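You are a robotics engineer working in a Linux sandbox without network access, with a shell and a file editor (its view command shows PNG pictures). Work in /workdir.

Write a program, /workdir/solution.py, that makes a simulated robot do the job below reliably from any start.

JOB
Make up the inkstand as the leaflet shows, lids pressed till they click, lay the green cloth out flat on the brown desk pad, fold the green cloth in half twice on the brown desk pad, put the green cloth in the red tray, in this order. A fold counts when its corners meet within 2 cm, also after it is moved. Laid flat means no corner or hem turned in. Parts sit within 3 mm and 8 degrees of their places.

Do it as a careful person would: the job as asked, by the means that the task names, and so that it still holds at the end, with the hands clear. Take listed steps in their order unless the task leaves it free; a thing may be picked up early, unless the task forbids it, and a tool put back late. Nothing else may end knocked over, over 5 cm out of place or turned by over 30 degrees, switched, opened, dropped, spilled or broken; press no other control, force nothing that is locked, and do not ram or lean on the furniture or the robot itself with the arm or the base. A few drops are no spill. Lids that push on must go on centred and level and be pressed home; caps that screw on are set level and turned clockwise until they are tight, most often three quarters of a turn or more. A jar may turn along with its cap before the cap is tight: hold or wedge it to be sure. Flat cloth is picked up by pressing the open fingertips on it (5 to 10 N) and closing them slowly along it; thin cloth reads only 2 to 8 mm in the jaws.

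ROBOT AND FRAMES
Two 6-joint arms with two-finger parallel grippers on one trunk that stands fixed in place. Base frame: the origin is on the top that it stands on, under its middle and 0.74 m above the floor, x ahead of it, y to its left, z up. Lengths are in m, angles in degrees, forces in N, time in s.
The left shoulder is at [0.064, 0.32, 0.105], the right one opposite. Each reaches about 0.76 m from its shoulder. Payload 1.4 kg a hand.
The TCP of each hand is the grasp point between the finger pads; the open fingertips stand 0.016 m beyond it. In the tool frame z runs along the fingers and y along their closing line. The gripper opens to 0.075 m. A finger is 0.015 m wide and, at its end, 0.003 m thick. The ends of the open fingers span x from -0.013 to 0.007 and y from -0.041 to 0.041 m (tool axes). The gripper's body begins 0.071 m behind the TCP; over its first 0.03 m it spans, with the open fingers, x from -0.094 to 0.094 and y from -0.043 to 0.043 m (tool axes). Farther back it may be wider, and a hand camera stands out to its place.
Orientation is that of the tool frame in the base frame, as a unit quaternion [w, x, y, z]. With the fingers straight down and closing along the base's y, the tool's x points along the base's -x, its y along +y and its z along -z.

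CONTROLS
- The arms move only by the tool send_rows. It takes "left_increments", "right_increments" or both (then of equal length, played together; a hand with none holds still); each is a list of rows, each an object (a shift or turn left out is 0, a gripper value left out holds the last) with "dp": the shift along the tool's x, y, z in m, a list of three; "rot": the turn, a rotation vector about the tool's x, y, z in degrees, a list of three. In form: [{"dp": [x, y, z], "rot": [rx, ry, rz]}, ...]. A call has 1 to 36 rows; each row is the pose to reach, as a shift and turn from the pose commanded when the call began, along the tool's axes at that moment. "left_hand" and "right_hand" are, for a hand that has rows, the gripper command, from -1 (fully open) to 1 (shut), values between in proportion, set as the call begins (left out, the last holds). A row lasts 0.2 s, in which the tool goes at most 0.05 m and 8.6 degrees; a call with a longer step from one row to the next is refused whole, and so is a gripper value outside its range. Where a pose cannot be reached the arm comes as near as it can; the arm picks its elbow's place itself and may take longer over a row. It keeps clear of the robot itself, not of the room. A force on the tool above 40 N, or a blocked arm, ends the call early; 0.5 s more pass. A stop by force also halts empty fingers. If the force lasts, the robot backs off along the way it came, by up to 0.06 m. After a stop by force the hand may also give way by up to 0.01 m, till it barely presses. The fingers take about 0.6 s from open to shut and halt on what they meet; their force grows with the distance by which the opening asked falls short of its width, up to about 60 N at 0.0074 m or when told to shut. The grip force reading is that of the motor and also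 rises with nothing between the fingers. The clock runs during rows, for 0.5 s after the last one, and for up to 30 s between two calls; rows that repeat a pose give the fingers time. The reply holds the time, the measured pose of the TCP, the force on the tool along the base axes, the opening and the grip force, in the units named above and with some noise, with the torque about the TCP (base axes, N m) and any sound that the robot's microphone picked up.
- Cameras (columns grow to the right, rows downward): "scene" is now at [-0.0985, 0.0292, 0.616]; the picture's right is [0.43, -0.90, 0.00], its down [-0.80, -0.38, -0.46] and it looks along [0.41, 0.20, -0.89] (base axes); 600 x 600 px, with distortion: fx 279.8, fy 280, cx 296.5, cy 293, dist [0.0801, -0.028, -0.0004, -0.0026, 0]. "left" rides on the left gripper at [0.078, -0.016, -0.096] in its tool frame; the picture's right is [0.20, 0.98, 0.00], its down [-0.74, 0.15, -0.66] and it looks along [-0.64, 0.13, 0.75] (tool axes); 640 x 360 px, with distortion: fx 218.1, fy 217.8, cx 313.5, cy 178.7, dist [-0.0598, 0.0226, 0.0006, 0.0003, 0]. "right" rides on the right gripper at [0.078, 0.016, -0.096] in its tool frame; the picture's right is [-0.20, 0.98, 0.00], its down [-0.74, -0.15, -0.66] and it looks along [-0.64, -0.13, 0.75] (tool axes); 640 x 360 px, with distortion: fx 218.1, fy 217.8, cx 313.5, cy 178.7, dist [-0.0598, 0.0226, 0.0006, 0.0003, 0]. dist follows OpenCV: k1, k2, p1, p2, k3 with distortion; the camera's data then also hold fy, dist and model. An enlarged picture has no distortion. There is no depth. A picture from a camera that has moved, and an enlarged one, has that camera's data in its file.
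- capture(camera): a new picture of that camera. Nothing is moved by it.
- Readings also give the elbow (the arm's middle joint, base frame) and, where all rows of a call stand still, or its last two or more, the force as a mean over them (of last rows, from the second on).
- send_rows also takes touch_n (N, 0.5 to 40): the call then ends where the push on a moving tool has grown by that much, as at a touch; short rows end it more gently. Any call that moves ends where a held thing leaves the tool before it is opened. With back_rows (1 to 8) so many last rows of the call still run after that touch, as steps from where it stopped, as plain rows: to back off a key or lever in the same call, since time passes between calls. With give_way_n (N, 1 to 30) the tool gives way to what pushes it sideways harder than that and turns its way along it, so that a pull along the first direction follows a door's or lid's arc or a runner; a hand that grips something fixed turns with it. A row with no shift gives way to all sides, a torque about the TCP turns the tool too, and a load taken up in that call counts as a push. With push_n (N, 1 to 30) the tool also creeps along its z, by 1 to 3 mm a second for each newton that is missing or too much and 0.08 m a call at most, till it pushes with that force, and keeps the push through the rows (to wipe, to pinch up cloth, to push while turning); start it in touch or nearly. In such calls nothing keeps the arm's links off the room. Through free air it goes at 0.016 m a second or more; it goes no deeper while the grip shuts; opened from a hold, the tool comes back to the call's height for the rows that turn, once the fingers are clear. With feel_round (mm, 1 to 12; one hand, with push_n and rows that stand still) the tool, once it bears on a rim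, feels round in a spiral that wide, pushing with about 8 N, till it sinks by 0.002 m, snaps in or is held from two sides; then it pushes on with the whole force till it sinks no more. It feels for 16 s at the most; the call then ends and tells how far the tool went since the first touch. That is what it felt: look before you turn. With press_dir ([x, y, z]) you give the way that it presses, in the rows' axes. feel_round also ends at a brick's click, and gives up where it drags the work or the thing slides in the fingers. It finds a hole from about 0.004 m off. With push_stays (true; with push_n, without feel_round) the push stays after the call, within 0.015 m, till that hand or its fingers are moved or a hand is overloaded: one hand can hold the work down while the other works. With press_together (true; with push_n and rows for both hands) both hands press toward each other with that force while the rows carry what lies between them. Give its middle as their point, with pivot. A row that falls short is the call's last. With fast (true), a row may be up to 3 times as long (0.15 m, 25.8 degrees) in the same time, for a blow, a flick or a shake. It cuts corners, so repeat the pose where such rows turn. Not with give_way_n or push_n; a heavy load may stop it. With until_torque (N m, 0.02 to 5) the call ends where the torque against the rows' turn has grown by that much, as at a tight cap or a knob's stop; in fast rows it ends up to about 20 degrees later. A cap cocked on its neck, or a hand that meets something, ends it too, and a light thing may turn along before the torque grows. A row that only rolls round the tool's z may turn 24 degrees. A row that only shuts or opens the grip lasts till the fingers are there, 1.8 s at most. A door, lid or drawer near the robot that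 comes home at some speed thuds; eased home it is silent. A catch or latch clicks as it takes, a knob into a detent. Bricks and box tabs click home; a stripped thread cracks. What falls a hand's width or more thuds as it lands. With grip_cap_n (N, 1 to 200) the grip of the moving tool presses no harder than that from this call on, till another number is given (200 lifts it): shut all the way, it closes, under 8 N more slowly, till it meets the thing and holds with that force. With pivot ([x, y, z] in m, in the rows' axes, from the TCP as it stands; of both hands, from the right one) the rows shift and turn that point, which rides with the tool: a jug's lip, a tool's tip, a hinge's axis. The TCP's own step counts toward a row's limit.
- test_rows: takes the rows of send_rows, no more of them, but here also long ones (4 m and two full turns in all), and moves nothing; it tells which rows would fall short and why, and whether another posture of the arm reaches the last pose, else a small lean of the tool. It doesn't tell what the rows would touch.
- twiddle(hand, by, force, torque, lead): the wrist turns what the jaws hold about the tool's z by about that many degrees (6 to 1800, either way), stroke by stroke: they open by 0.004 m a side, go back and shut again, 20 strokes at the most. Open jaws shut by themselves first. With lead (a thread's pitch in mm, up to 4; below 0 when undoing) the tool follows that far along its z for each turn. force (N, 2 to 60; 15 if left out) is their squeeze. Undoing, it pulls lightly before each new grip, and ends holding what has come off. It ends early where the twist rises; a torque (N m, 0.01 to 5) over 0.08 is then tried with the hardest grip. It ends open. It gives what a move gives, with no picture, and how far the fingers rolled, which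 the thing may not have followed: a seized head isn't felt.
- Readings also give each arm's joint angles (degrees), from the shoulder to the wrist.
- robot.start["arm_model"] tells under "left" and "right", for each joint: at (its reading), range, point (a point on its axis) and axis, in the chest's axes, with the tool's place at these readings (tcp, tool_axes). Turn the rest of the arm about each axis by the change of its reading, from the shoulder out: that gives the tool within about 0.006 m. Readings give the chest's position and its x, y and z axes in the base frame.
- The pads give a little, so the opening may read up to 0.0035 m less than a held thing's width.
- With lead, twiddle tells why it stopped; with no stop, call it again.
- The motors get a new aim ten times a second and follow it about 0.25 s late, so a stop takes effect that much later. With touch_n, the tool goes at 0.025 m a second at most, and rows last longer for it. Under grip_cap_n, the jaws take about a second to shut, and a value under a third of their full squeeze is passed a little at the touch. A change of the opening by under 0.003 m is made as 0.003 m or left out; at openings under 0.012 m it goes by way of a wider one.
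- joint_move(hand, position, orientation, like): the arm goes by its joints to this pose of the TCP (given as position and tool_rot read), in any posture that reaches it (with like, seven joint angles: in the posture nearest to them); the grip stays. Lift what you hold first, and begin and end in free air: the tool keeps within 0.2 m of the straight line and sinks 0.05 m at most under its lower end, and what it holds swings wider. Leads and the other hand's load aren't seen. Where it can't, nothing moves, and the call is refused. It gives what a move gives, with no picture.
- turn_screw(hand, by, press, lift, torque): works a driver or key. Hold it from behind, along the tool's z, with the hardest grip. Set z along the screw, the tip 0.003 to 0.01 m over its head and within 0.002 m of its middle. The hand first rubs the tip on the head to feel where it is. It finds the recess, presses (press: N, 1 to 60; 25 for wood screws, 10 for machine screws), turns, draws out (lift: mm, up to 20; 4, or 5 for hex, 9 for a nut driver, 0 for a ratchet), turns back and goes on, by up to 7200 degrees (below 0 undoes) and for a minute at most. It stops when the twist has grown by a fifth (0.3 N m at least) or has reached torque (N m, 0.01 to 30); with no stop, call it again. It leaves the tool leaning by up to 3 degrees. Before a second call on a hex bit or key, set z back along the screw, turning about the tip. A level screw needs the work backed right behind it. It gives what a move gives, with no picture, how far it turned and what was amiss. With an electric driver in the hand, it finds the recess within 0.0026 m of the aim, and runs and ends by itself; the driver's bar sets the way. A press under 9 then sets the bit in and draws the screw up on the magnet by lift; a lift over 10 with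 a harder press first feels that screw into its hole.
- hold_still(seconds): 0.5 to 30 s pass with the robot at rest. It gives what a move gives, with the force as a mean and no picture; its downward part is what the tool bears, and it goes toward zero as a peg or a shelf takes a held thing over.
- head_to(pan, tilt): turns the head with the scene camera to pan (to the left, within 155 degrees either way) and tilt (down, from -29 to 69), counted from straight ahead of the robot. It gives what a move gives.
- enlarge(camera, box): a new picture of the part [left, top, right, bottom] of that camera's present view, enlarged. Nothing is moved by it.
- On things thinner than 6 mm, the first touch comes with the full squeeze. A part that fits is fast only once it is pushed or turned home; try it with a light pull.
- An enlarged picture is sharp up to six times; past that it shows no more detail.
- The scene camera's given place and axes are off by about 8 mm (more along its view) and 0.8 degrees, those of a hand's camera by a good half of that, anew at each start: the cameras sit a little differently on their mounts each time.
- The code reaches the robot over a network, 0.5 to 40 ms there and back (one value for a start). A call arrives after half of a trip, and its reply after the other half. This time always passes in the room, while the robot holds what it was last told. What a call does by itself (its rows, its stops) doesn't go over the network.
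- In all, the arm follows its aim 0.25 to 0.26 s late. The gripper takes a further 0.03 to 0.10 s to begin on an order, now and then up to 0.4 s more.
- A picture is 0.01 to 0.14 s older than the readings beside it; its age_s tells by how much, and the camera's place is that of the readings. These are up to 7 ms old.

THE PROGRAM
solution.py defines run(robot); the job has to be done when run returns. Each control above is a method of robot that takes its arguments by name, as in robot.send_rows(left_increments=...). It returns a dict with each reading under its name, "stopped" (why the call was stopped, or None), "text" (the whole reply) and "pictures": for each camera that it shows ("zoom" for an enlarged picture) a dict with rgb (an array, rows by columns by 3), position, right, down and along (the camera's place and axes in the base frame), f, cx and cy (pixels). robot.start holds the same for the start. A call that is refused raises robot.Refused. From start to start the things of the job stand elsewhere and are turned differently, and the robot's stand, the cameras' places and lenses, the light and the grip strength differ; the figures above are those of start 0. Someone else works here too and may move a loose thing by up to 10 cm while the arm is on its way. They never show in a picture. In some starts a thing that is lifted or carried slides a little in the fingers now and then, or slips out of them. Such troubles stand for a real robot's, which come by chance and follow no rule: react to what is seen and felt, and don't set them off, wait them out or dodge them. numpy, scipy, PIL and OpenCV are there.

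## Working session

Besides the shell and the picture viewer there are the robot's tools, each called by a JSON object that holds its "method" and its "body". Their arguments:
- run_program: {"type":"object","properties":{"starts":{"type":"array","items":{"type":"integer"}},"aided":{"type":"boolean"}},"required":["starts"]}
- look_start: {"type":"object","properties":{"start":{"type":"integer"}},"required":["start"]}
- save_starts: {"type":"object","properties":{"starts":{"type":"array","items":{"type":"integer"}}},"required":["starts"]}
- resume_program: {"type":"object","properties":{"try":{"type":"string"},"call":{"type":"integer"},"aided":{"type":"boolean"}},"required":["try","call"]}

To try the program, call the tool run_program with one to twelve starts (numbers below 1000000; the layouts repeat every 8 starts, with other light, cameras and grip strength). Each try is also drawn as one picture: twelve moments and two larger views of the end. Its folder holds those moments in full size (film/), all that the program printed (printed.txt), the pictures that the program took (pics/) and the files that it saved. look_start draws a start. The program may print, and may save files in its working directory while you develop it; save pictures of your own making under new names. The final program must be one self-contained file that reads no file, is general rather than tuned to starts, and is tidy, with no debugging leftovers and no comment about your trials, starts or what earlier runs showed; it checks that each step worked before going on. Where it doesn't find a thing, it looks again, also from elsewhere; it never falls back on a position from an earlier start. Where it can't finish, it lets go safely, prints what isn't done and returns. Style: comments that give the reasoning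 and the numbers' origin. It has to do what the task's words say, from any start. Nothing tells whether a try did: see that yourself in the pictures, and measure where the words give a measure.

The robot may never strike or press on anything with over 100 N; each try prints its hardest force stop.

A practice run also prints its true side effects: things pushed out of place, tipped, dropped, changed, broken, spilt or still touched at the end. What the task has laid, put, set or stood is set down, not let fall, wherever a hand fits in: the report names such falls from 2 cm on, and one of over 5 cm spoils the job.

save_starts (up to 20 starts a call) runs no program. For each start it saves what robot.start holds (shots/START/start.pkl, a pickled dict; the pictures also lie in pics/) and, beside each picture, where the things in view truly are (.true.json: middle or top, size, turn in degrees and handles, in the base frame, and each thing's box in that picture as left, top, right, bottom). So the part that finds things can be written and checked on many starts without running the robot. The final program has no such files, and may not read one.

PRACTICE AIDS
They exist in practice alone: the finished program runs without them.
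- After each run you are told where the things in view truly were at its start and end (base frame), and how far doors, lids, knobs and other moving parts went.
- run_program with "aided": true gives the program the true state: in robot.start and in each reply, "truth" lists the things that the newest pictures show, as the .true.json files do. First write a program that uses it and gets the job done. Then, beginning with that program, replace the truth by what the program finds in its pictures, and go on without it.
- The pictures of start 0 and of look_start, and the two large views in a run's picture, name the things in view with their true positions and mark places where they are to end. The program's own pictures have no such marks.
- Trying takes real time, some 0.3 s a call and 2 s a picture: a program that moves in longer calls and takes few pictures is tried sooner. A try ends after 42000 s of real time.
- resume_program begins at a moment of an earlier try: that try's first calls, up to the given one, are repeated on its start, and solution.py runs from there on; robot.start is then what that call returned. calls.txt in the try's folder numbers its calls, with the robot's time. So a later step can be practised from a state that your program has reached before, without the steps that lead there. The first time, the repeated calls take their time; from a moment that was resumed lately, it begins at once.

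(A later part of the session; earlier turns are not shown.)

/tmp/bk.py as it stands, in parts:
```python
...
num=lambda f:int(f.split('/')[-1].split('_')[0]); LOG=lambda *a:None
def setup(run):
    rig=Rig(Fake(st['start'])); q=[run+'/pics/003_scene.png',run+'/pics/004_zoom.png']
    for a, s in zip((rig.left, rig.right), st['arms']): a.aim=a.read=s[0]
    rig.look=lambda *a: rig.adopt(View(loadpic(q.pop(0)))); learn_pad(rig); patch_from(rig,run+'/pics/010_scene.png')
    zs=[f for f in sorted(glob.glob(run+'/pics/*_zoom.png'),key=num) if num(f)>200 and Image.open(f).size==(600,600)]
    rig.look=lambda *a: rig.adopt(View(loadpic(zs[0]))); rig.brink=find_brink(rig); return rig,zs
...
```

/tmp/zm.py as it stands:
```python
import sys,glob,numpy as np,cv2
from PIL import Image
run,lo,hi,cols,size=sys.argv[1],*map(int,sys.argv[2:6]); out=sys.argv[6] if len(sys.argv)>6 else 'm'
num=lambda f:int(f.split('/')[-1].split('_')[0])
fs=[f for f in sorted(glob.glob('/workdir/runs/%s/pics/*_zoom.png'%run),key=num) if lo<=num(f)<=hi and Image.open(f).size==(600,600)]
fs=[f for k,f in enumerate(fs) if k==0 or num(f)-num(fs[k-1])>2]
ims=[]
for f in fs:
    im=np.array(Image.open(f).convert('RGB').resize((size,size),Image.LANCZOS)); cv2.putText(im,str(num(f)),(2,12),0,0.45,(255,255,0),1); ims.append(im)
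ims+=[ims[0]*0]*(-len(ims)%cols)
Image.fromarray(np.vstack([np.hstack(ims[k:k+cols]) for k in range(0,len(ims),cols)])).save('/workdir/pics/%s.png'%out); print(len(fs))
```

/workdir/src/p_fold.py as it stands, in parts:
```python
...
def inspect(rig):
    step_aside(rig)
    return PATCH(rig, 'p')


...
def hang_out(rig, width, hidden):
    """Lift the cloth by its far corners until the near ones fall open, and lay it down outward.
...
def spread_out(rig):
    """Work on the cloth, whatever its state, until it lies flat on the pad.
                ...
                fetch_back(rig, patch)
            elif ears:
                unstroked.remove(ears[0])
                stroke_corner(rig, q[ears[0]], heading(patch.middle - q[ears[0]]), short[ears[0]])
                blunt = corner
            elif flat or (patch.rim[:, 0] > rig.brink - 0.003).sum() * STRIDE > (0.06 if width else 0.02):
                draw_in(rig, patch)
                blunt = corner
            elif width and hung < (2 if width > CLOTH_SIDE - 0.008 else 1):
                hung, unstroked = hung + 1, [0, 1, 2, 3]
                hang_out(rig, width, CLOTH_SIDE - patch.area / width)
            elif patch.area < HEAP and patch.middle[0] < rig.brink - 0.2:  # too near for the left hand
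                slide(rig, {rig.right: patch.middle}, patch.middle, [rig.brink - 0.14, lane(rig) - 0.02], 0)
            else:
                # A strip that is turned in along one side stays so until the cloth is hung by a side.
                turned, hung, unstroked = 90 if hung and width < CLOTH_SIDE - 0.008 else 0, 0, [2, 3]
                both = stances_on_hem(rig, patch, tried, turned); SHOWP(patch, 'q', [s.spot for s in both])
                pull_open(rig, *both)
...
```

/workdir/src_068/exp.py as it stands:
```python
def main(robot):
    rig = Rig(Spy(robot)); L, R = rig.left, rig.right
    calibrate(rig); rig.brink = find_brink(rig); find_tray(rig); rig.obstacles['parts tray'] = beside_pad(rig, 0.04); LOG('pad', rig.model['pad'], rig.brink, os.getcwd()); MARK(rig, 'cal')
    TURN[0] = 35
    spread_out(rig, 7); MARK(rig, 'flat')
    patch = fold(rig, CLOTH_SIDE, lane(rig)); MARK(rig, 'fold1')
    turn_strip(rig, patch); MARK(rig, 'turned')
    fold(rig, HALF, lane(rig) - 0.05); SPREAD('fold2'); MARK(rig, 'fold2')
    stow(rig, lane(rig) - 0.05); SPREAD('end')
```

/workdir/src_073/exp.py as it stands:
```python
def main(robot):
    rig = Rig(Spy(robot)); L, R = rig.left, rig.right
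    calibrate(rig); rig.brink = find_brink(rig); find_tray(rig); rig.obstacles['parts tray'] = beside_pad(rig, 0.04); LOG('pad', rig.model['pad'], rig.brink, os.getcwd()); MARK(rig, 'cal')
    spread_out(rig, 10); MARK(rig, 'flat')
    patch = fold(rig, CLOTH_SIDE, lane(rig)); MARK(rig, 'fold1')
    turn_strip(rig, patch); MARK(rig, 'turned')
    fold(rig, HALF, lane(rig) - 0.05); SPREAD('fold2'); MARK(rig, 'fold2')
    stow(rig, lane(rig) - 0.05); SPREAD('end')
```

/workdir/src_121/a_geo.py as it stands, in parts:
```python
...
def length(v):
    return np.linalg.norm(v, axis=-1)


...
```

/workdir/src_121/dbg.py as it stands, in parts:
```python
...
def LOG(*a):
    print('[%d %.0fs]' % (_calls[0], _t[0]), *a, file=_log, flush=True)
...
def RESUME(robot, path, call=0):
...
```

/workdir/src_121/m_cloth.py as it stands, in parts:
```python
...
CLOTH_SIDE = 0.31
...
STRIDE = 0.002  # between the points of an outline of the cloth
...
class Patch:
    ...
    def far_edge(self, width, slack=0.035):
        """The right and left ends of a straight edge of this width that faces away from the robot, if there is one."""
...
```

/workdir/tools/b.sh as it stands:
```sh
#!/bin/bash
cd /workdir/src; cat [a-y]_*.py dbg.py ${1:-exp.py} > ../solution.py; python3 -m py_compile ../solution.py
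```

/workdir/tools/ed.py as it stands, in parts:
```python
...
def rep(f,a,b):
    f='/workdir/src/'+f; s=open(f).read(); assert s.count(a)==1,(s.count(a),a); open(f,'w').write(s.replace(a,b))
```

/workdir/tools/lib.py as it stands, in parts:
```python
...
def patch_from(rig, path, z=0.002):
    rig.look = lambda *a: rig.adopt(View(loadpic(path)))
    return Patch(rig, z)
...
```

View /workdir/pics/m.png

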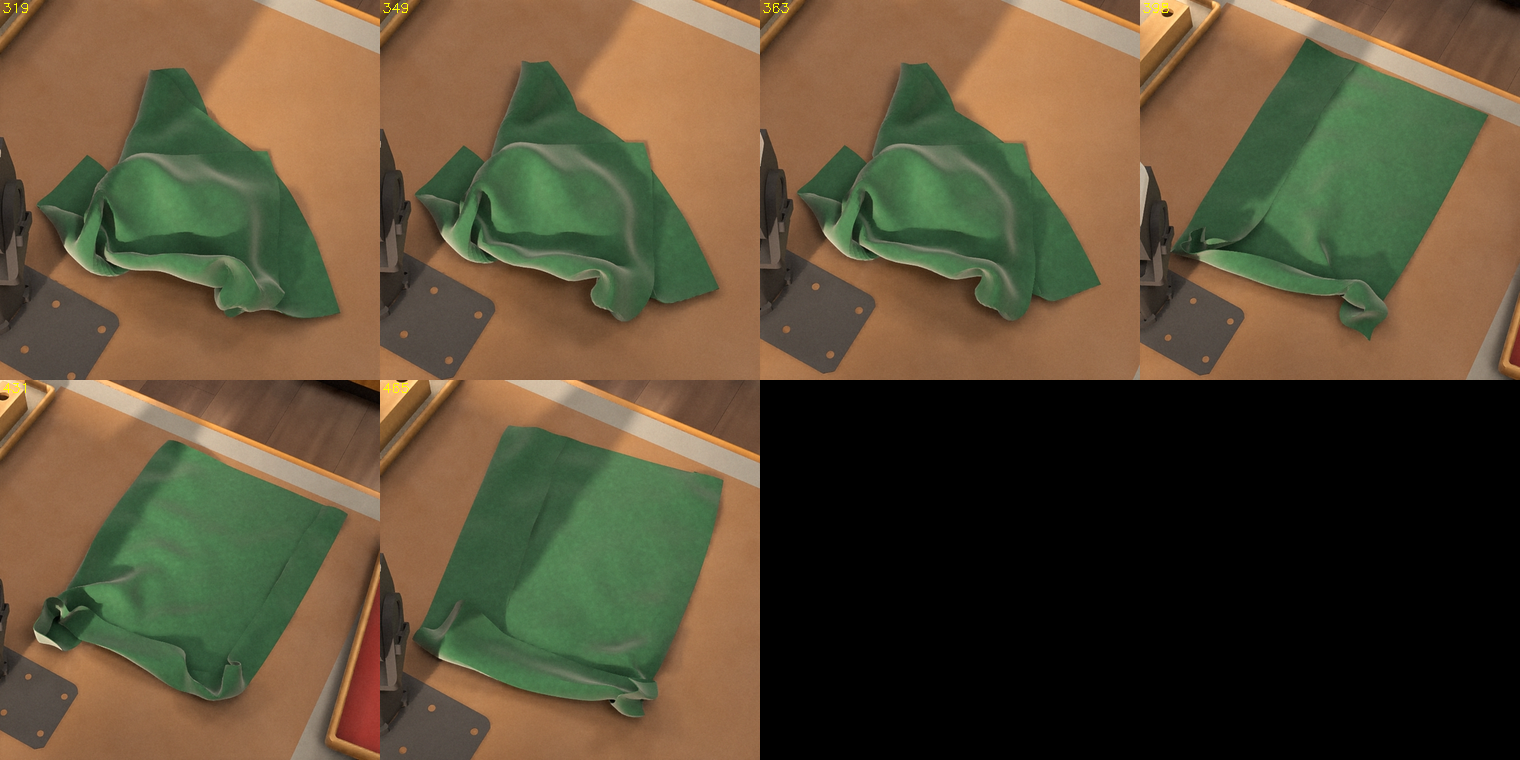

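```bash
cd /workdir; cmp solution.py tidy_123.py && echo tidy123; grep -n "^def MARK" -A26 src/dbg.py; for d in runs/116_start*; do f=$(ls $d/*.txt | grep -v "calls\|printed" | head -1); echo $d $(grep -m1 "scoop" $f) $(ls $d | grep mark_spread | sed 's/mark_spread//;s/.pkl//' | sort -n | head -5 | tr '\n' ' '); done; head -3 runs/116_start200/calls.txt
```

```text
tidy123
44:def MARK(rig, tag, **extra):
45-    m = rig.model
46-    pickle.dump(dict(model=(m.slots, m.x, m.prior, m.sd, m.cov), arms=[(a.aim, a.opening, a.mount, a.lens.__dict__) for a in (rig.left, rig.right)], head=rig.head.__dict__, start=rig.robot.start, calls=_calls[0], extra=extra, state=[{k: getattr(a, k) for k in ('yaw', 'tilt', 'inner') if hasattr(a, k)} for a in (rig.left, rig.right)], more={k: {n: b for n, b in v.items() if isinstance(n, str)} | {'%s %s' % (n.name, n.slot): b for n, b in v.items() if not isinstance(n, str) and 'ink' not in extra} if k == 'obstacles' else v for k, v in rig.__dict__.items() if k not in ('robot', 'model', 'left', 'right', 'head', 'arms')}), open('mark_%s.pkl' % tag, 'wb'))
47-    LOG('MARK', tag)
48-def RESUME(robot, path, call=0):
49-    d = pickle.load(open(path, 'rb')); robot = Spy(robot); robot.start = d['start']; rig = Rig(robot); m = rig.model
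50-    m.slots, m.x, m.prior, m.sd, m.cov = d['model']; rig.head.__dict__ = d['head']; _calls[0] = call or d['calls']
51-    r = robot.hold_still(seconds=0.5)
52-    for a, s in zip((rig.left, rig.right), d['arms']):
53-        a.aim, a.opening, a.mount, a.lens.__dict__ = s; a.take_readings(r)
54-    for a, s in zip((rig.left, rig.right), d.get('state', ())): a.__dict__.update(s)
55-    rig.__dict__.update(d.get('more', {}))
56-    return rig, d['extra']
57-PADBOX = at(np.array([[0, 0], [0.45, 0], [0.45, 0.42], [0.1, 0.42]]), 0.0)
58-def SHOT(rig, tag, z=0.0):
59-    v = rig.look(np.r_[PADBOX, at(np.array([[0.25, 0.15]]), z)]); SAVE(tag, v.rgb); CLOTH(tag); return v
60-def CORNERS():
61-    return np.array(TRUTH['green cloth'][0]['own_corners'])
62-def TEST(arm, poses):
63-    rows = [{'dp': (arm.aim[1].T @ (p - arm.aim[0])).tolist(), 'rot': turn_of(arm.aim[1].T @ R).tolist()} for p, R in map(arm.as_read, poses)]
64-    return arm.rig.robot._r.test_rows(**{arm.side + '_increments': rows})['text']
65-def PATCH(rig, tag, marks=(), z=0.002):
66-    P = Patch(rig, z); SHOWP(P, tag, marks); return P
67-def SHOWP(P, tag, marks=()):
68-    im = CLOTH_PLAN.picture(P.view, 0.002)[0]
69-    pts = [CLOTH_PLAN.pixel(P.rim[::3]), CLOTH_PLAN.pixel(CORNERS()) if TRUTH else []]
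70-    im = DRAW(im * (170 / np.percentile(im[..., 0], 70)), pts)
runs/116_start200
runs/116_start201
runs/116_start202
runs/116_start203
runs/116_start204
runs/116_start205
runs/116_start206
runs/116_start207
runs/116_start208
runs/116_start209
runs/116_start210
runs/116_start211
1 1.1 s head_to
2 1.1 s capture
3 1.1 s capture
```

```bash
cd /workdir; sed -n 1,5p src/dbg.py; for d in $(ls -d runs/1[01]?_start*); do [ -f $d/mark_ink.pkl ] || continue; f=$(grep -l "MARK ink" $d/*.txt 2>/dev/null| head -1); [ -n "$f" ] && awk -v d=$d '/MARK spread/{m=$0} / scoop/{if(m)print m, d, $0; exit}' $f; done | sed 's/^\[//' | sort -n | head -8
```

```text
# ---- development only
import time, pickle, os, sys
from PIL import Image
np.set_printoptions(precision=4, suppress=True, linewidth=220, legacy='1.25')
CAP = [2300]; _n = [0]; _log = open('log.txt', 'a'); _T0 = time.time(); _calls = [0]; _t = [0.0]; TRUTH = {}
144 257s] MARK spread144 runs/117_start212 [193 331s] scoop [0.0, 0.0008]
153 273s] MARK spread153 runs/118_start206 [201 345s] scoop [0.0014, 0.0017]
156 259s] MARK spread156 runs/117_start206 [188 303s] scoop [0.0017, 0.0017]
191 362s] MARK spread191 runs/118_start207 [238 434s] scoop [0.0018, 0.0018]
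199 364s] MARK spread199 runs/117_start207 [231 411s] scoop [0.0018, 0.0014]
219 380s] MARK spread219 runs/118_start300 [268 453s] scoop [0.0016, 0.0016]
219 433s] MARK spread219 runs/117_start204 [268 507s] scoop [0.0016, 0.0018]
256 485s] MARK spread256 runs/118_start202 [303 558s] scoop [0.0, 0.0017]
```

```bash
cd /workdir; cat src/exp.py > src/exp_retry.txt; cat >> src/exp_retry.txt <<'EOF'
_scoop = scoop
def scoop(rig, sides):
    _scoop(rig, {a: y + 0.026 * (a is rig.left) for a, y in sides.items()})
def main(robot):
    rig, _ = RESUME(robot, '/workdir/runs/117_start206/mark_spread156.pkl')
    patch = inspect(rig); edge = patch.far_edge(CLOTH_SIDE, 0.08); width = length(edge[1] - edge[0])
    LOG('hidden', CLOTH_SIDE - patch.area / width)
    hang_out(rig, width, 0.11); LOG('hung'); inspect(rig)
EOF
tools/b.sh exp_retry.txt
```

```text
(no output)
```

{"method": "resume_program", "body": {"try": "117_start206", "call": 156, "aided": true}}

```text
start 206: the program ran to its end; ended at 341 s after 49 calls; force stops 0; side effects: none; picture: runs/124_start206/film.png
truly, at the start (base frame, m): inkstand base middle [0.123, 0.567, 0.015], turned 90.0 degrees; inkwell middle [0.281, 0.623, 0.027], turned 93.0 degrees; pen socket middle [0.371, 0.512, 0.022], turned 88.0 degrees; desk pen middle [0.348, 0.461, 0.066], turned 88.0 degrees; inkwell middle [0.353, 0.621, 0.027], turned 84.0 degrees; pen socket middle [0.256, 0.515, 0.022], turned 88.0 degrees; desk pen middle [0.276, 0.463, 0.066], turned 88.0 degrees; sand shaker middle [0.314, 0.513, 0.028], turned 88.0 degrees; inkwell lid middle [0.351, 0.561, 0.015], turned 88.0 degrees; inkwell lid middle [0.279, 0.563, 0.015], turned 88.0 degrees; green cloth middle [0.185, 0.217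, 0.025], its own corners [[0.276, 0.157, 0.006], [0.256, 0.236, 0.001], [0.128, 0.3, 0.001], [0.152, 0.144, 0.001]], 18% lying open; brown desk pad top [0.2, 0.215, 0.0], turned 90.0 degrees; red tray inside top [0.269, -0.143, 0.005], turned 74.0 degrees; inkstand parts tray middle [0.315, 0.547, 0.019], turned 88.0 degrees; red tray middle [0.269, -0.143, 0.011], turned 74.0 degrees; inkstand leaflet middle [-0.158, 0.525, 0.133], turned 80.0 degrees
truly, at the end (base frame, m): inkstand base middle [0.123, 0.567, 0.015], turned 90.0 degrees; inkwell middle [0.281, 0.623, 0.027], turned 93.0 degrees; pen socket middle [0.371, 0.512, 0.022], turned 88.0 degrees; desk pen middle [0.348, 0.461, 0.066], turned 88.0 degrees; inkwell middle [0.353, 0.621, 0.027], turned 84.0 degrees; pen socket middle [0.256, 0.515, 0.022], turned 88.0 degrees; desk pen middle [0.276, 0.463, 0.066], turned 88.0 degrees; sand shaker middle [0.314, 0.513, 0.028], turned 88.0 degrees; inkwell lid middle [0.351, 0.561, 0.015], turned 88.0 degrees; inkwell lid middle [0.279, 0.563, 0.015], turned 88.0 degrees; green cloth middle [0.307, 0.186, 0.004], its own corners [[0.192, 0.021, 0.001], [0.417, 0.039, 0.001], [0.419, 0.34, 0.002], [0.18, 0.335, 0.001]], 73% lying open; brown desk pad top [0.2, 0.215, 0.0], turned 90.0 degrees; red tray inside top [0.269, -0.143, 0.005], turned 74.0 degrees; red tray middle [0.269, -0.143, 0.011], turned 74.0 degrees; inkstand parts tray middle [0.315, 0.547, 0.019], turned 88.0 degrees
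```

```bash
cd /workdir; cp tidy_123.py solution.py; grep -v "slide" runs/124_start206/log.txt | cut -c1-170 | tail -20; python3 /tmp/zm.py 124_start206 0 900 4 380 m
```

```text
[159 260s] CLOTH 1 p area 0.85 [[0.181, 0.054, 0.003], [0.424, 0.065, 0.001], [0.381, 0.376, 0.001], [0.166, 0.335, 0.002]] 0.84 0.023 {}
[159 260s] hidden 0.047350219845224306
[161 260s] CLOTH 2 p area 0.85 [[0.181, 0.054, 0.003], [0.424, 0.065, 0.001], [0.381, 0.376, 0.001], [0.166, 0.335, 0.002]] 0.84 0.023 {}
[161 260s] ends [0.4213 0.0735 0.3784 0.3822]
[177 289s] CLOTH 3 p area 0.84 [[0.218, 0.061, 0.002], [0.463, 0.047, -0.006], [0.463, 0.36, -0.007], [0.243, 0.352, 0.002]] 0.86 0.019 {}
[177 289s] ends [0.4542 0.0556 0.452  0.3636]
[192 305s] scoop [0.0017, 0.0017]
[197 322s] CLOTH hang [[0.164, 0.026, 0.041], [0.199, 0.039, 0.343], [0.209, 0.34, 0.338], [0.165, 0.335, 0.031]] 0.14 0.343 {}
[201 335s] hung
[205 340s] CLOTH 6 p area 0.75 [[0.192, 0.021, 0.001], [0.417, 0.039, 0.001], [0.419, 0.34, 0.002], [0.18, 0.335, 0.001]] 0.73 0.033 {}
5
```

View /workdir/pics/m.png

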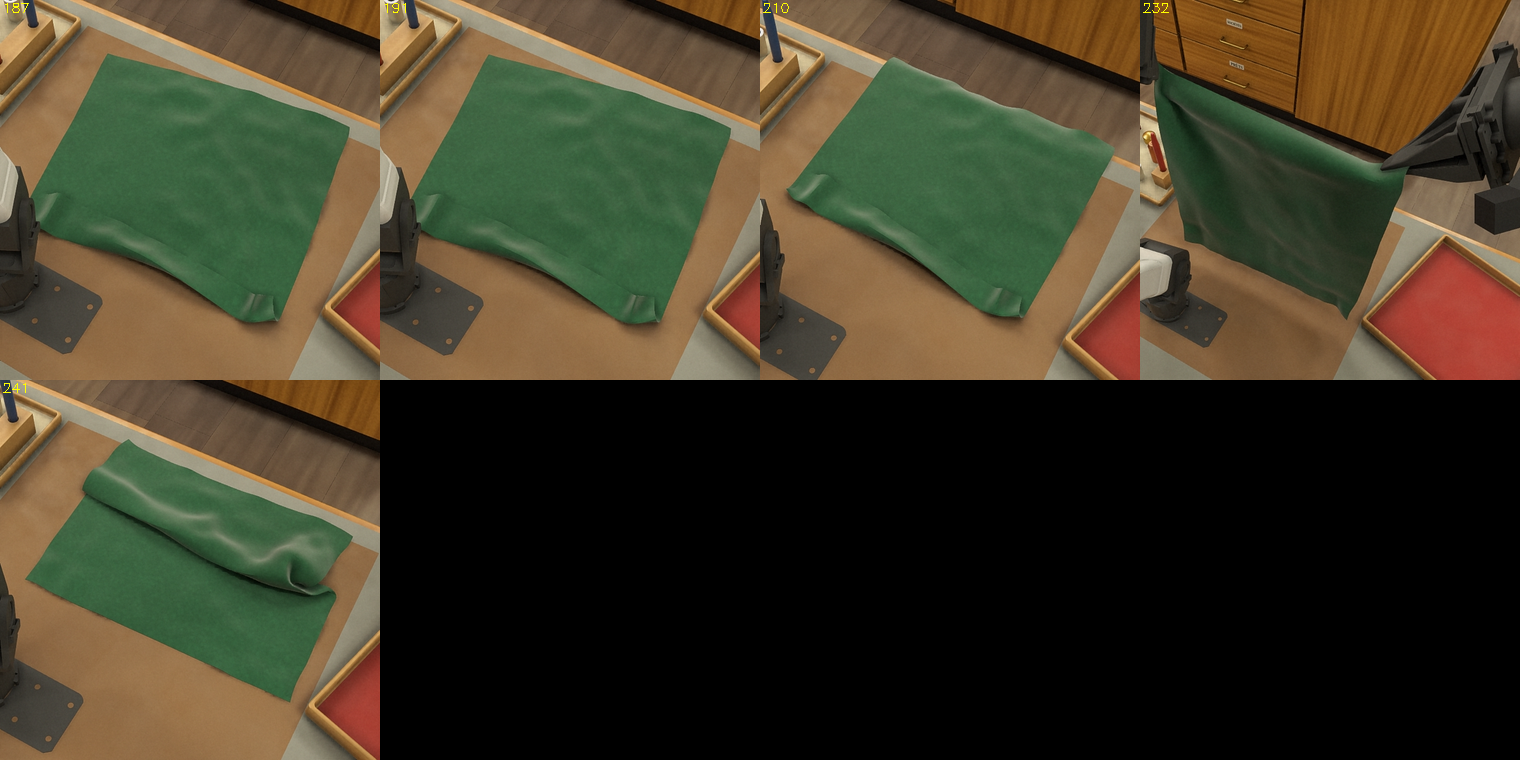

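```bash
cd /workdir; cp src_121/p_fold.py src/p_fold.py; cat > /tmp/q2.py <<'EOF'
import sys
__name__='x'; exec(open('/tmp/bk.py').read())
s=sys.argv[1]; rig,zs=setup('/workdir/runs/121_start'+s)
zs=[f for k,f in enumerate(zs) if k and num(f)-num(zs[k-1])>2]; out=[]
for f in zs:
    try: P=patch_from(rig,f)
    except Exception: continue
    a=P.area/CLOTH_SIDE**2; h=None
    if 0.6<a<0.83:
        e=P.far_edge(CLOTH_SIDE,0.08)
        if e is not None and (P.rim[:,0]>rig.brink-0.003).sum()*STRIDE<0.06: h=CLOTH_SIDE-P.area/length(e[1]-e[0])
    out.append((num(f),a,h))
for k,(n,a,h) in enumerate(out):
    if h and h>0.06 and n-out[k-1][0]>25: print(s,n,'hidden %.3f'%h,' '.join('%.2f'%o[1] for o in out[k:k+6]))
EOF
nproc; for s in 500 501 503 505 506 507 508 509 510 511; do OMP_NUM_THREADS=1 timeout 80 python3 /tmp/q2.py $s & done; wait; sed -i 's/y + 0.026 \*/y + 0.041 */; s/hang_out(rig, width, 0.11); LOG(.hung.); inspect(rig)/take_far_edge(rig, width, lane(rig), 0.016); LOG("held"); PATCH(rig, "held")/' src/exp_retry.txt; tail -6 src/exp_retry.txt; tools/b.sh exp_retry.txt
```

```text
2
503 633 hidden 0.089 0.66 0.58 0.73 0.98 0.96 0.94
501 370 hidden 0.067 0.61 0.61 0.61 0.77 0.76 0.77
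    _scoop(rig, {a: y + 0.041 * (a is rig.left) for a, y in sides.items()})
def main(robot):
    rig, _ = RESUME(robot, '/workdir/runs/117_start206/mark_spread156.pkl')
    patch = inspect(rig); edge = patch.far_edge(CLOTH_SIDE, 0.08); width = length(edge[1] - edge[0])
    LOG('hidden', CLOTH_SIDE - patch.area / width)
    take_far_edge(rig, width, lane(rig), 0.016); LOG("held"); PATCH(rig, "held")
```

{"method": "resume_program", "body": {"try": "117_start206", "call": 156, "aided": true}}

```text
start 206: the program ran to its end; ended at 391 s after 95 calls; force stops 0; side effects: none; picture: runs/125_start206/film.png
truly, at the start (base frame, m): inkstand base middle [0.123, 0.567, 0.015], turned 90.0 degrees; inkwell middle [0.281, 0.623, 0.027], turned 93.0 degrees; pen socket middle [0.371, 0.512, 0.022], turned 88.0 degrees; desk pen middle [0.348, 0.461, 0.066], turned 88.0 degrees; inkwell middle [0.353, 0.621, 0.027], turned 84.0 degrees; pen socket middle [0.256, 0.515, 0.022], turned 88.0 degrees; desk pen middle [0.276, 0.463, 0.066], turned 88.0 degrees; sand shaker middle [0.314, 0.513, 0.028], turned 88.0 degrees; inkwell lid middle [0.351, 0.561, 0.015], turned 88.0 degrees; inkwell lid middle [0.279, 0.563, 0.015], turned 88.0 degrees; green cloth middle [0.185, 0.217, 0.025], its own corners [[0.276, 0.157, 0.006], [0.256, 0.236, 0.001], [0.128, 0.3, 0.001], [0.152, 0.144, 0.001]], 18% lying open; brown desk pad top [0.2, 0.215, 0.0], turned 90.0 degrees; red tray inside top [0.269, -0.143, 0.005], turned 74.0 degrees; inkstand parts tray middle [0.315, 0.547, 0.019], turned 88.0 degrees; red tray middle [0.269, -0.143, 0.011], turned 74.0 degrees; inkstand leaflet middle [-0.158, 0.525, 0.133], turned 80.0 degrees
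truly, at the end (base frame, m): inkstand base middle [0.123, 0.567, 0.015], turned 90.0 degrees; inkwell middle [0.281, 0.623, 0.027], turned 93.0 degrees; pen socket middle [0.371, 0.512, 0.022], turned 88.0 degrees; desk pen middle [0.348, 0.461, 0.066], turned 88.0 degrees; inkwell middle [0.353, 0.621, 0.027], turned 84.0 degrees; pen socket middle [0.256, 0.515, 0.022], turned 88.0 degrees; desk pen middle [0.276, 0.463, 0.066], turned 88.0 degrees; sand shaker middle [0.314, 0.513, 0.028], turned 88.0 degrees; inkwell lid middle [0.351, 0.561, 0.015], turned 88.0 degrees; inkwell lid middle [0.279, 0.563, 0.015], turned 88.0 degrees; green cloth middle [0.316, 0.197, 0.001], its own corners [[0.218, 0.055, 0.002], [0.46, 0.04, -0.005], [0.466, 0.353, -0.009], [0.247, 0.348, 0.002]], 86% lying open; brown desk pad top [0.2, 0.215, 0.0], turned 90.0 degrees; red tray inside top [0.269, -0.143, 0.005], turned 74.0 degrees; red tray middle [0.269, -0.143, 0.011], turned 74.0 degrees; inkstand parts tray middle [0.315, 0.547, 0.019], turned 88.0 degrees
```

```bash
cd /workdir; cp tidy_121.py solution.py; grep -v "slide" runs/125_start206/log.txt | cut -c1-170 | tail -12
```

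```text
[159 260s] CLOTH 1 p area 0.85 [[0.181, 0.054, 0.003], [0.424, 0.065, 0.001], [0.381, 0.376, 0.001], [0.166, 0.335, 0.002]] 0.84 0.023 {}
[159 260s] hidden 0.04638392180238715
[161 260s] CLOTH 2 p area 0.85 [[0.181, 0.054, 0.003], [0.424, 0.065, 0.001], [0.381, 0.376, 0.001], [0.166, 0.335, 0.002]] 0.84 0.023 {}
[161 260s] ends [0.4221 0.0743 0.3774 0.3828]
[176 287s] CLOTH 3 p area 0.88 [[0.181, 0.058, 0.002], [0.423, 0.045, 0.001], [0.427, 0.358, 0.001], [0.205, 0.352, 0.002]] 0.86 0.018 {}
[176 287s] ends [0.4211 0.0534 0.4236 0.3657]
[191 313s] CLOTH 4 p area 0.85 [[0.218, 0.055, 0.002], [0.464, 0.046, -0.006], [0.463, 0.359, -0.007], [0.242, 0.35, 0.002]] 0.86 0.018 {}
[191 313s] ends [0.4556 0.055  0.452  0.3629]
[206 329s] scoop [0.0017, 0.0]
[226 355s] scoop [0.0017, 0.0]
[246 381s] scoop [0.0017, 0.0]
[251 391s] FAILED Trouble('a hand does not hold the cloth') [('main', 2851), ('take_far_edge', 2389), ('scoop', 2846), ('scoop', 2296)]
```

```bash
cd /workdir; cat > /tmp/e4.py <<'EOF'
exec(open('/workdir/tools/ed.py').read())
rep('p_fold.py', """            elif width and hung < (2 if width > CLOTH_SIDE - 0.008 else 1):
""", """            elif width and patch.area > 0.7 * CLOTH_SIDE * width and hung < (2 if width > CLOTH_SIDE - 0.008 else 1):
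                # A cloth that is doubled any shorter would land so far out that it slid off the desk.
""")
EOF
python3 /tmp/e4.py && python3 tools/final.py | tail -5 && cp solution.py tidy_126.py && diff tidy_121.py tidy_126.py
cat src/exp.py > src/exp_retry.txt; cat >> src/exp_retry.txt <<'EOF'
_scoop, _hang = scoop, hang_out
def scoop(rig, sides):
    _scoop(rig, {a: y + 0.030 * (a is rig.left) for a, y in sides.items()})
def hang_out(rig, width):
    try: _hang(rig, width); LOG('hung'); inspect(rig)
    finally: raise KeyError('enough')
PATIENCE = 300
def main(robot):
    rig, _ = RESUME(robot, '/workdir/runs/117_start206/mark_spread156.pkl')
    spread_out(rig)
EOF
tools/b.sh exp_retry.txt
```

```text
unused globals []
unused methods []
unused attributes []
2687 lines; 0 over 130; longest 128
semicolon 2035 wishes gives each arm's (point, R); the turns are kept small and near to those before.
2227c2227
< def scoop(rig, sides):
---
> def reach_under(rig, sides):
2249c2249,2260
<     check_hold(sides)
---
> 
> 
> def scoop(rig, sides):
>     """Get both hands to hold the jutting cloth. One that shuts on nothing reaches a third of its way farther in."""
>     for _ in range(3):
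>         reach_under(rig, sides)
>         if all(map(holds, sides)):
>             return
>         sides = {arm: y if holds(arm) else y + MIRROR[arm.side] * 0.009 for arm, y in sides.items()}
>         slip_out(rig, list(sides))
>         step_aside(rig)
>     raise Trouble('a hand does not hold the cloth')
2526c2537,2538
<             elif width and hung < (2 if width > CLOTH_SIDE - 0.008 else 1):
---
>             elif width and patch.area > 0.7 * CLOTH_SIDE * width and hung < (2 if width > CLOTH_SIDE - 0.008 else 1):
>                 # A cloth that is doubled any shorter would land so far out that it slid off the desk.
```

{"method": "resume_program", "body": {"try": "117_start206", "call": 156, "aided": true}}

```text
start 206: the program ran to its end; ended at 394 s after 85 calls; force stops 0; side effects: none; picture: runs/126_start206/film.png
truly, at the start (base frame, m): inkstand base middle [0.123, 0.567, 0.015], turned 90.0 degrees; inkwell middle [0.281, 0.623, 0.027], turned 93.0 degrees; pen socket middle [0.371, 0.512, 0.022], turned 88.0 degrees; desk pen middle [0.348, 0.461, 0.066], turned 88.0 degrees; inkwell middle [0.353, 0.621, 0.027], turned 84.0 degrees; pen socket middle [0.256, 0.515, 0.022], turned 88.0 degrees; desk pen middle [0.276, 0.463, 0.066], turned 88.0 degrees; sand shaker middle [0.314, 0.513, 0.028], turned 88.0 degrees; inkwell lid middle [0.351, 0.561, 0.015], turned 88.0 degrees; inkwell lid middle [0.279, 0.563, 0.015], turned 88.0 degrees; green cloth middle [0.185, 0.217, 0.025], its own corners [[0.276, 0.157, 0.006], [0.256, 0.236, 0.001], [0.128, 0.3, 0.001], [0.152, 0.144, 0.001]], 18% lying open; brown desk pad top [0.2, 0.215, 0.0], turned 90.0 degrees; red tray inside top [0.269, -0.143, 0.005],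 turned 74.0 degrees; inkstand parts tray middle [0.315, 0.547, 0.019], turned 88.0 degrees; red tray middle [0.269, -0.143, 0.011], turned 74.0 degrees; inkstand leaflet middle [-0.158, 0.525, 0.133], turned 80.0 degrees
truly, at the end (base frame, m): inkstand base middle [0.123, 0.567, 0.015], turned 90.0 degrees; inkwell middle [0.281, 0.623, 0.027], turned 93.0 degrees; pen socket middle [0.371, 0.512, 0.022], turned 88.0 degrees; desk pen middle [0.348, 0.461, 0.066], turned 88.0 degrees; inkwell middle [0.353, 0.621, 0.027], turned 84.0 degrees; pen socket middle [0.256, 0.515, 0.022], turned 88.0 degrees; desk pen middle [0.276, 0.463, 0.066], turned 88.0 degrees; sand shaker middle [0.314, 0.513, 0.028], turned 88.0 degrees; inkwell lid middle [0.351, 0.561, 0.015], turned 88.0 degrees; inkwell lid middle [0.279, 0.563, 0.015], turned 88.0 degrees; green cloth middle [0.349, 0.186, -0.007], its own corners [[0.199, 0.028, 0.001], [0.46, 0.033, -0.062], [0.457, 0.341, -0.065], [0.199, 0.344, 0.001]], 84% lying open; brown desk pad top [0.2, 0.215, 0.0], turned 90.0 degrees; red tray inside top [0.269, -0.143, 0.005], turned 74.0 degrees; red tray middle [0.269, -0.143, 0.011], turned 74.0 degrees; inkstand parts tray middle [0.315, 0.547, 0.019], turned 88.0 degrees
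```

```bash
cd /workdir; cp tidy_126.py solution.py; grep -v "slide" runs/126_start206/log.txt | cut -c1-170 | tail -9; python3 -c "import solution; print(solution.run)"; grep -n "open(\|pickle\|truth\|LOG\|SAVE\|_Enough" solution.py | grep -v "pull_open" | head; head -22 solution.py; grep -c "" runs/121_start5*/printed.txt | tr '\n' ' '
```

```text
[177 288s] ends [0.4218 0.0533 0.4246 0.3642]
[192 315s] CLOTH 4 p area 0.86 [[0.216, 0.055, 0.002], [0.462, 0.045, -0.005], [0.462, 0.358, -0.006], [0.241, 0.35, 0.002]] 0.86 0.018 {}
[192 315s] ends [0.4545 0.0537 0.4525 0.3621]
[207 331s] scoop [0.0017, 0.0]
[227 357s] scoop [0.0017, 0.0017]
[232 373s] CLOTH hang [[0.176, 0.028, 0.038], [0.199, 0.039, 0.342], [0.211, 0.341, 0.339], [0.182, 0.339, 0.032]] 0.15 0.342 {}
[237 388s] hung
[241 394s] CLOTH 8 p area 0.82 [[0.199, 0.028, 0.001], [0.46, 0.033, -0.062], [0.457, 0.341, -0.065], [0.199, 0.344, 0.001]] 0.84 0.005 {}
[241 394s] FAILED KeyError('enough') [('main', 2854), ('spread_out', 2581), ('hang_out', 2850)]
<function run at 0x7f663fb50180>
import contextlib
import copy
import functools
import itertools
import re

import cv2
import numpy as np
from scipy import ndimage, stats
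from scipy.spatial.distance import cdist
from scipy.spatial.transform import Rotation


class Trouble(Exception):
    """A step has not gone as it should."""


# A picture that lacks what is looked for leaves an empty selection, on which numpy raises the other two.
MISHAPS = (Trouble, ValueError, IndexError)


# ---------------------------------------------------------------- geometry
runs/121_start500/printed.txt:0 runs/121_start501/printed.txt:0 runs/121_start502/printed.txt:0 runs/121_start503/printed.txt:0 runs/121_start504/printed.txt:0 runs/121_start505/printed.txt:0 runs/121_start506/printed.txt:0 runs/121_start507/printed.txt:1 runs/121_start508/printed.txt:1 runs/121_start509/printed.txt:0 runs/121_start510/printed.txt:0 runs/121_start511/printed.txt:0 
```

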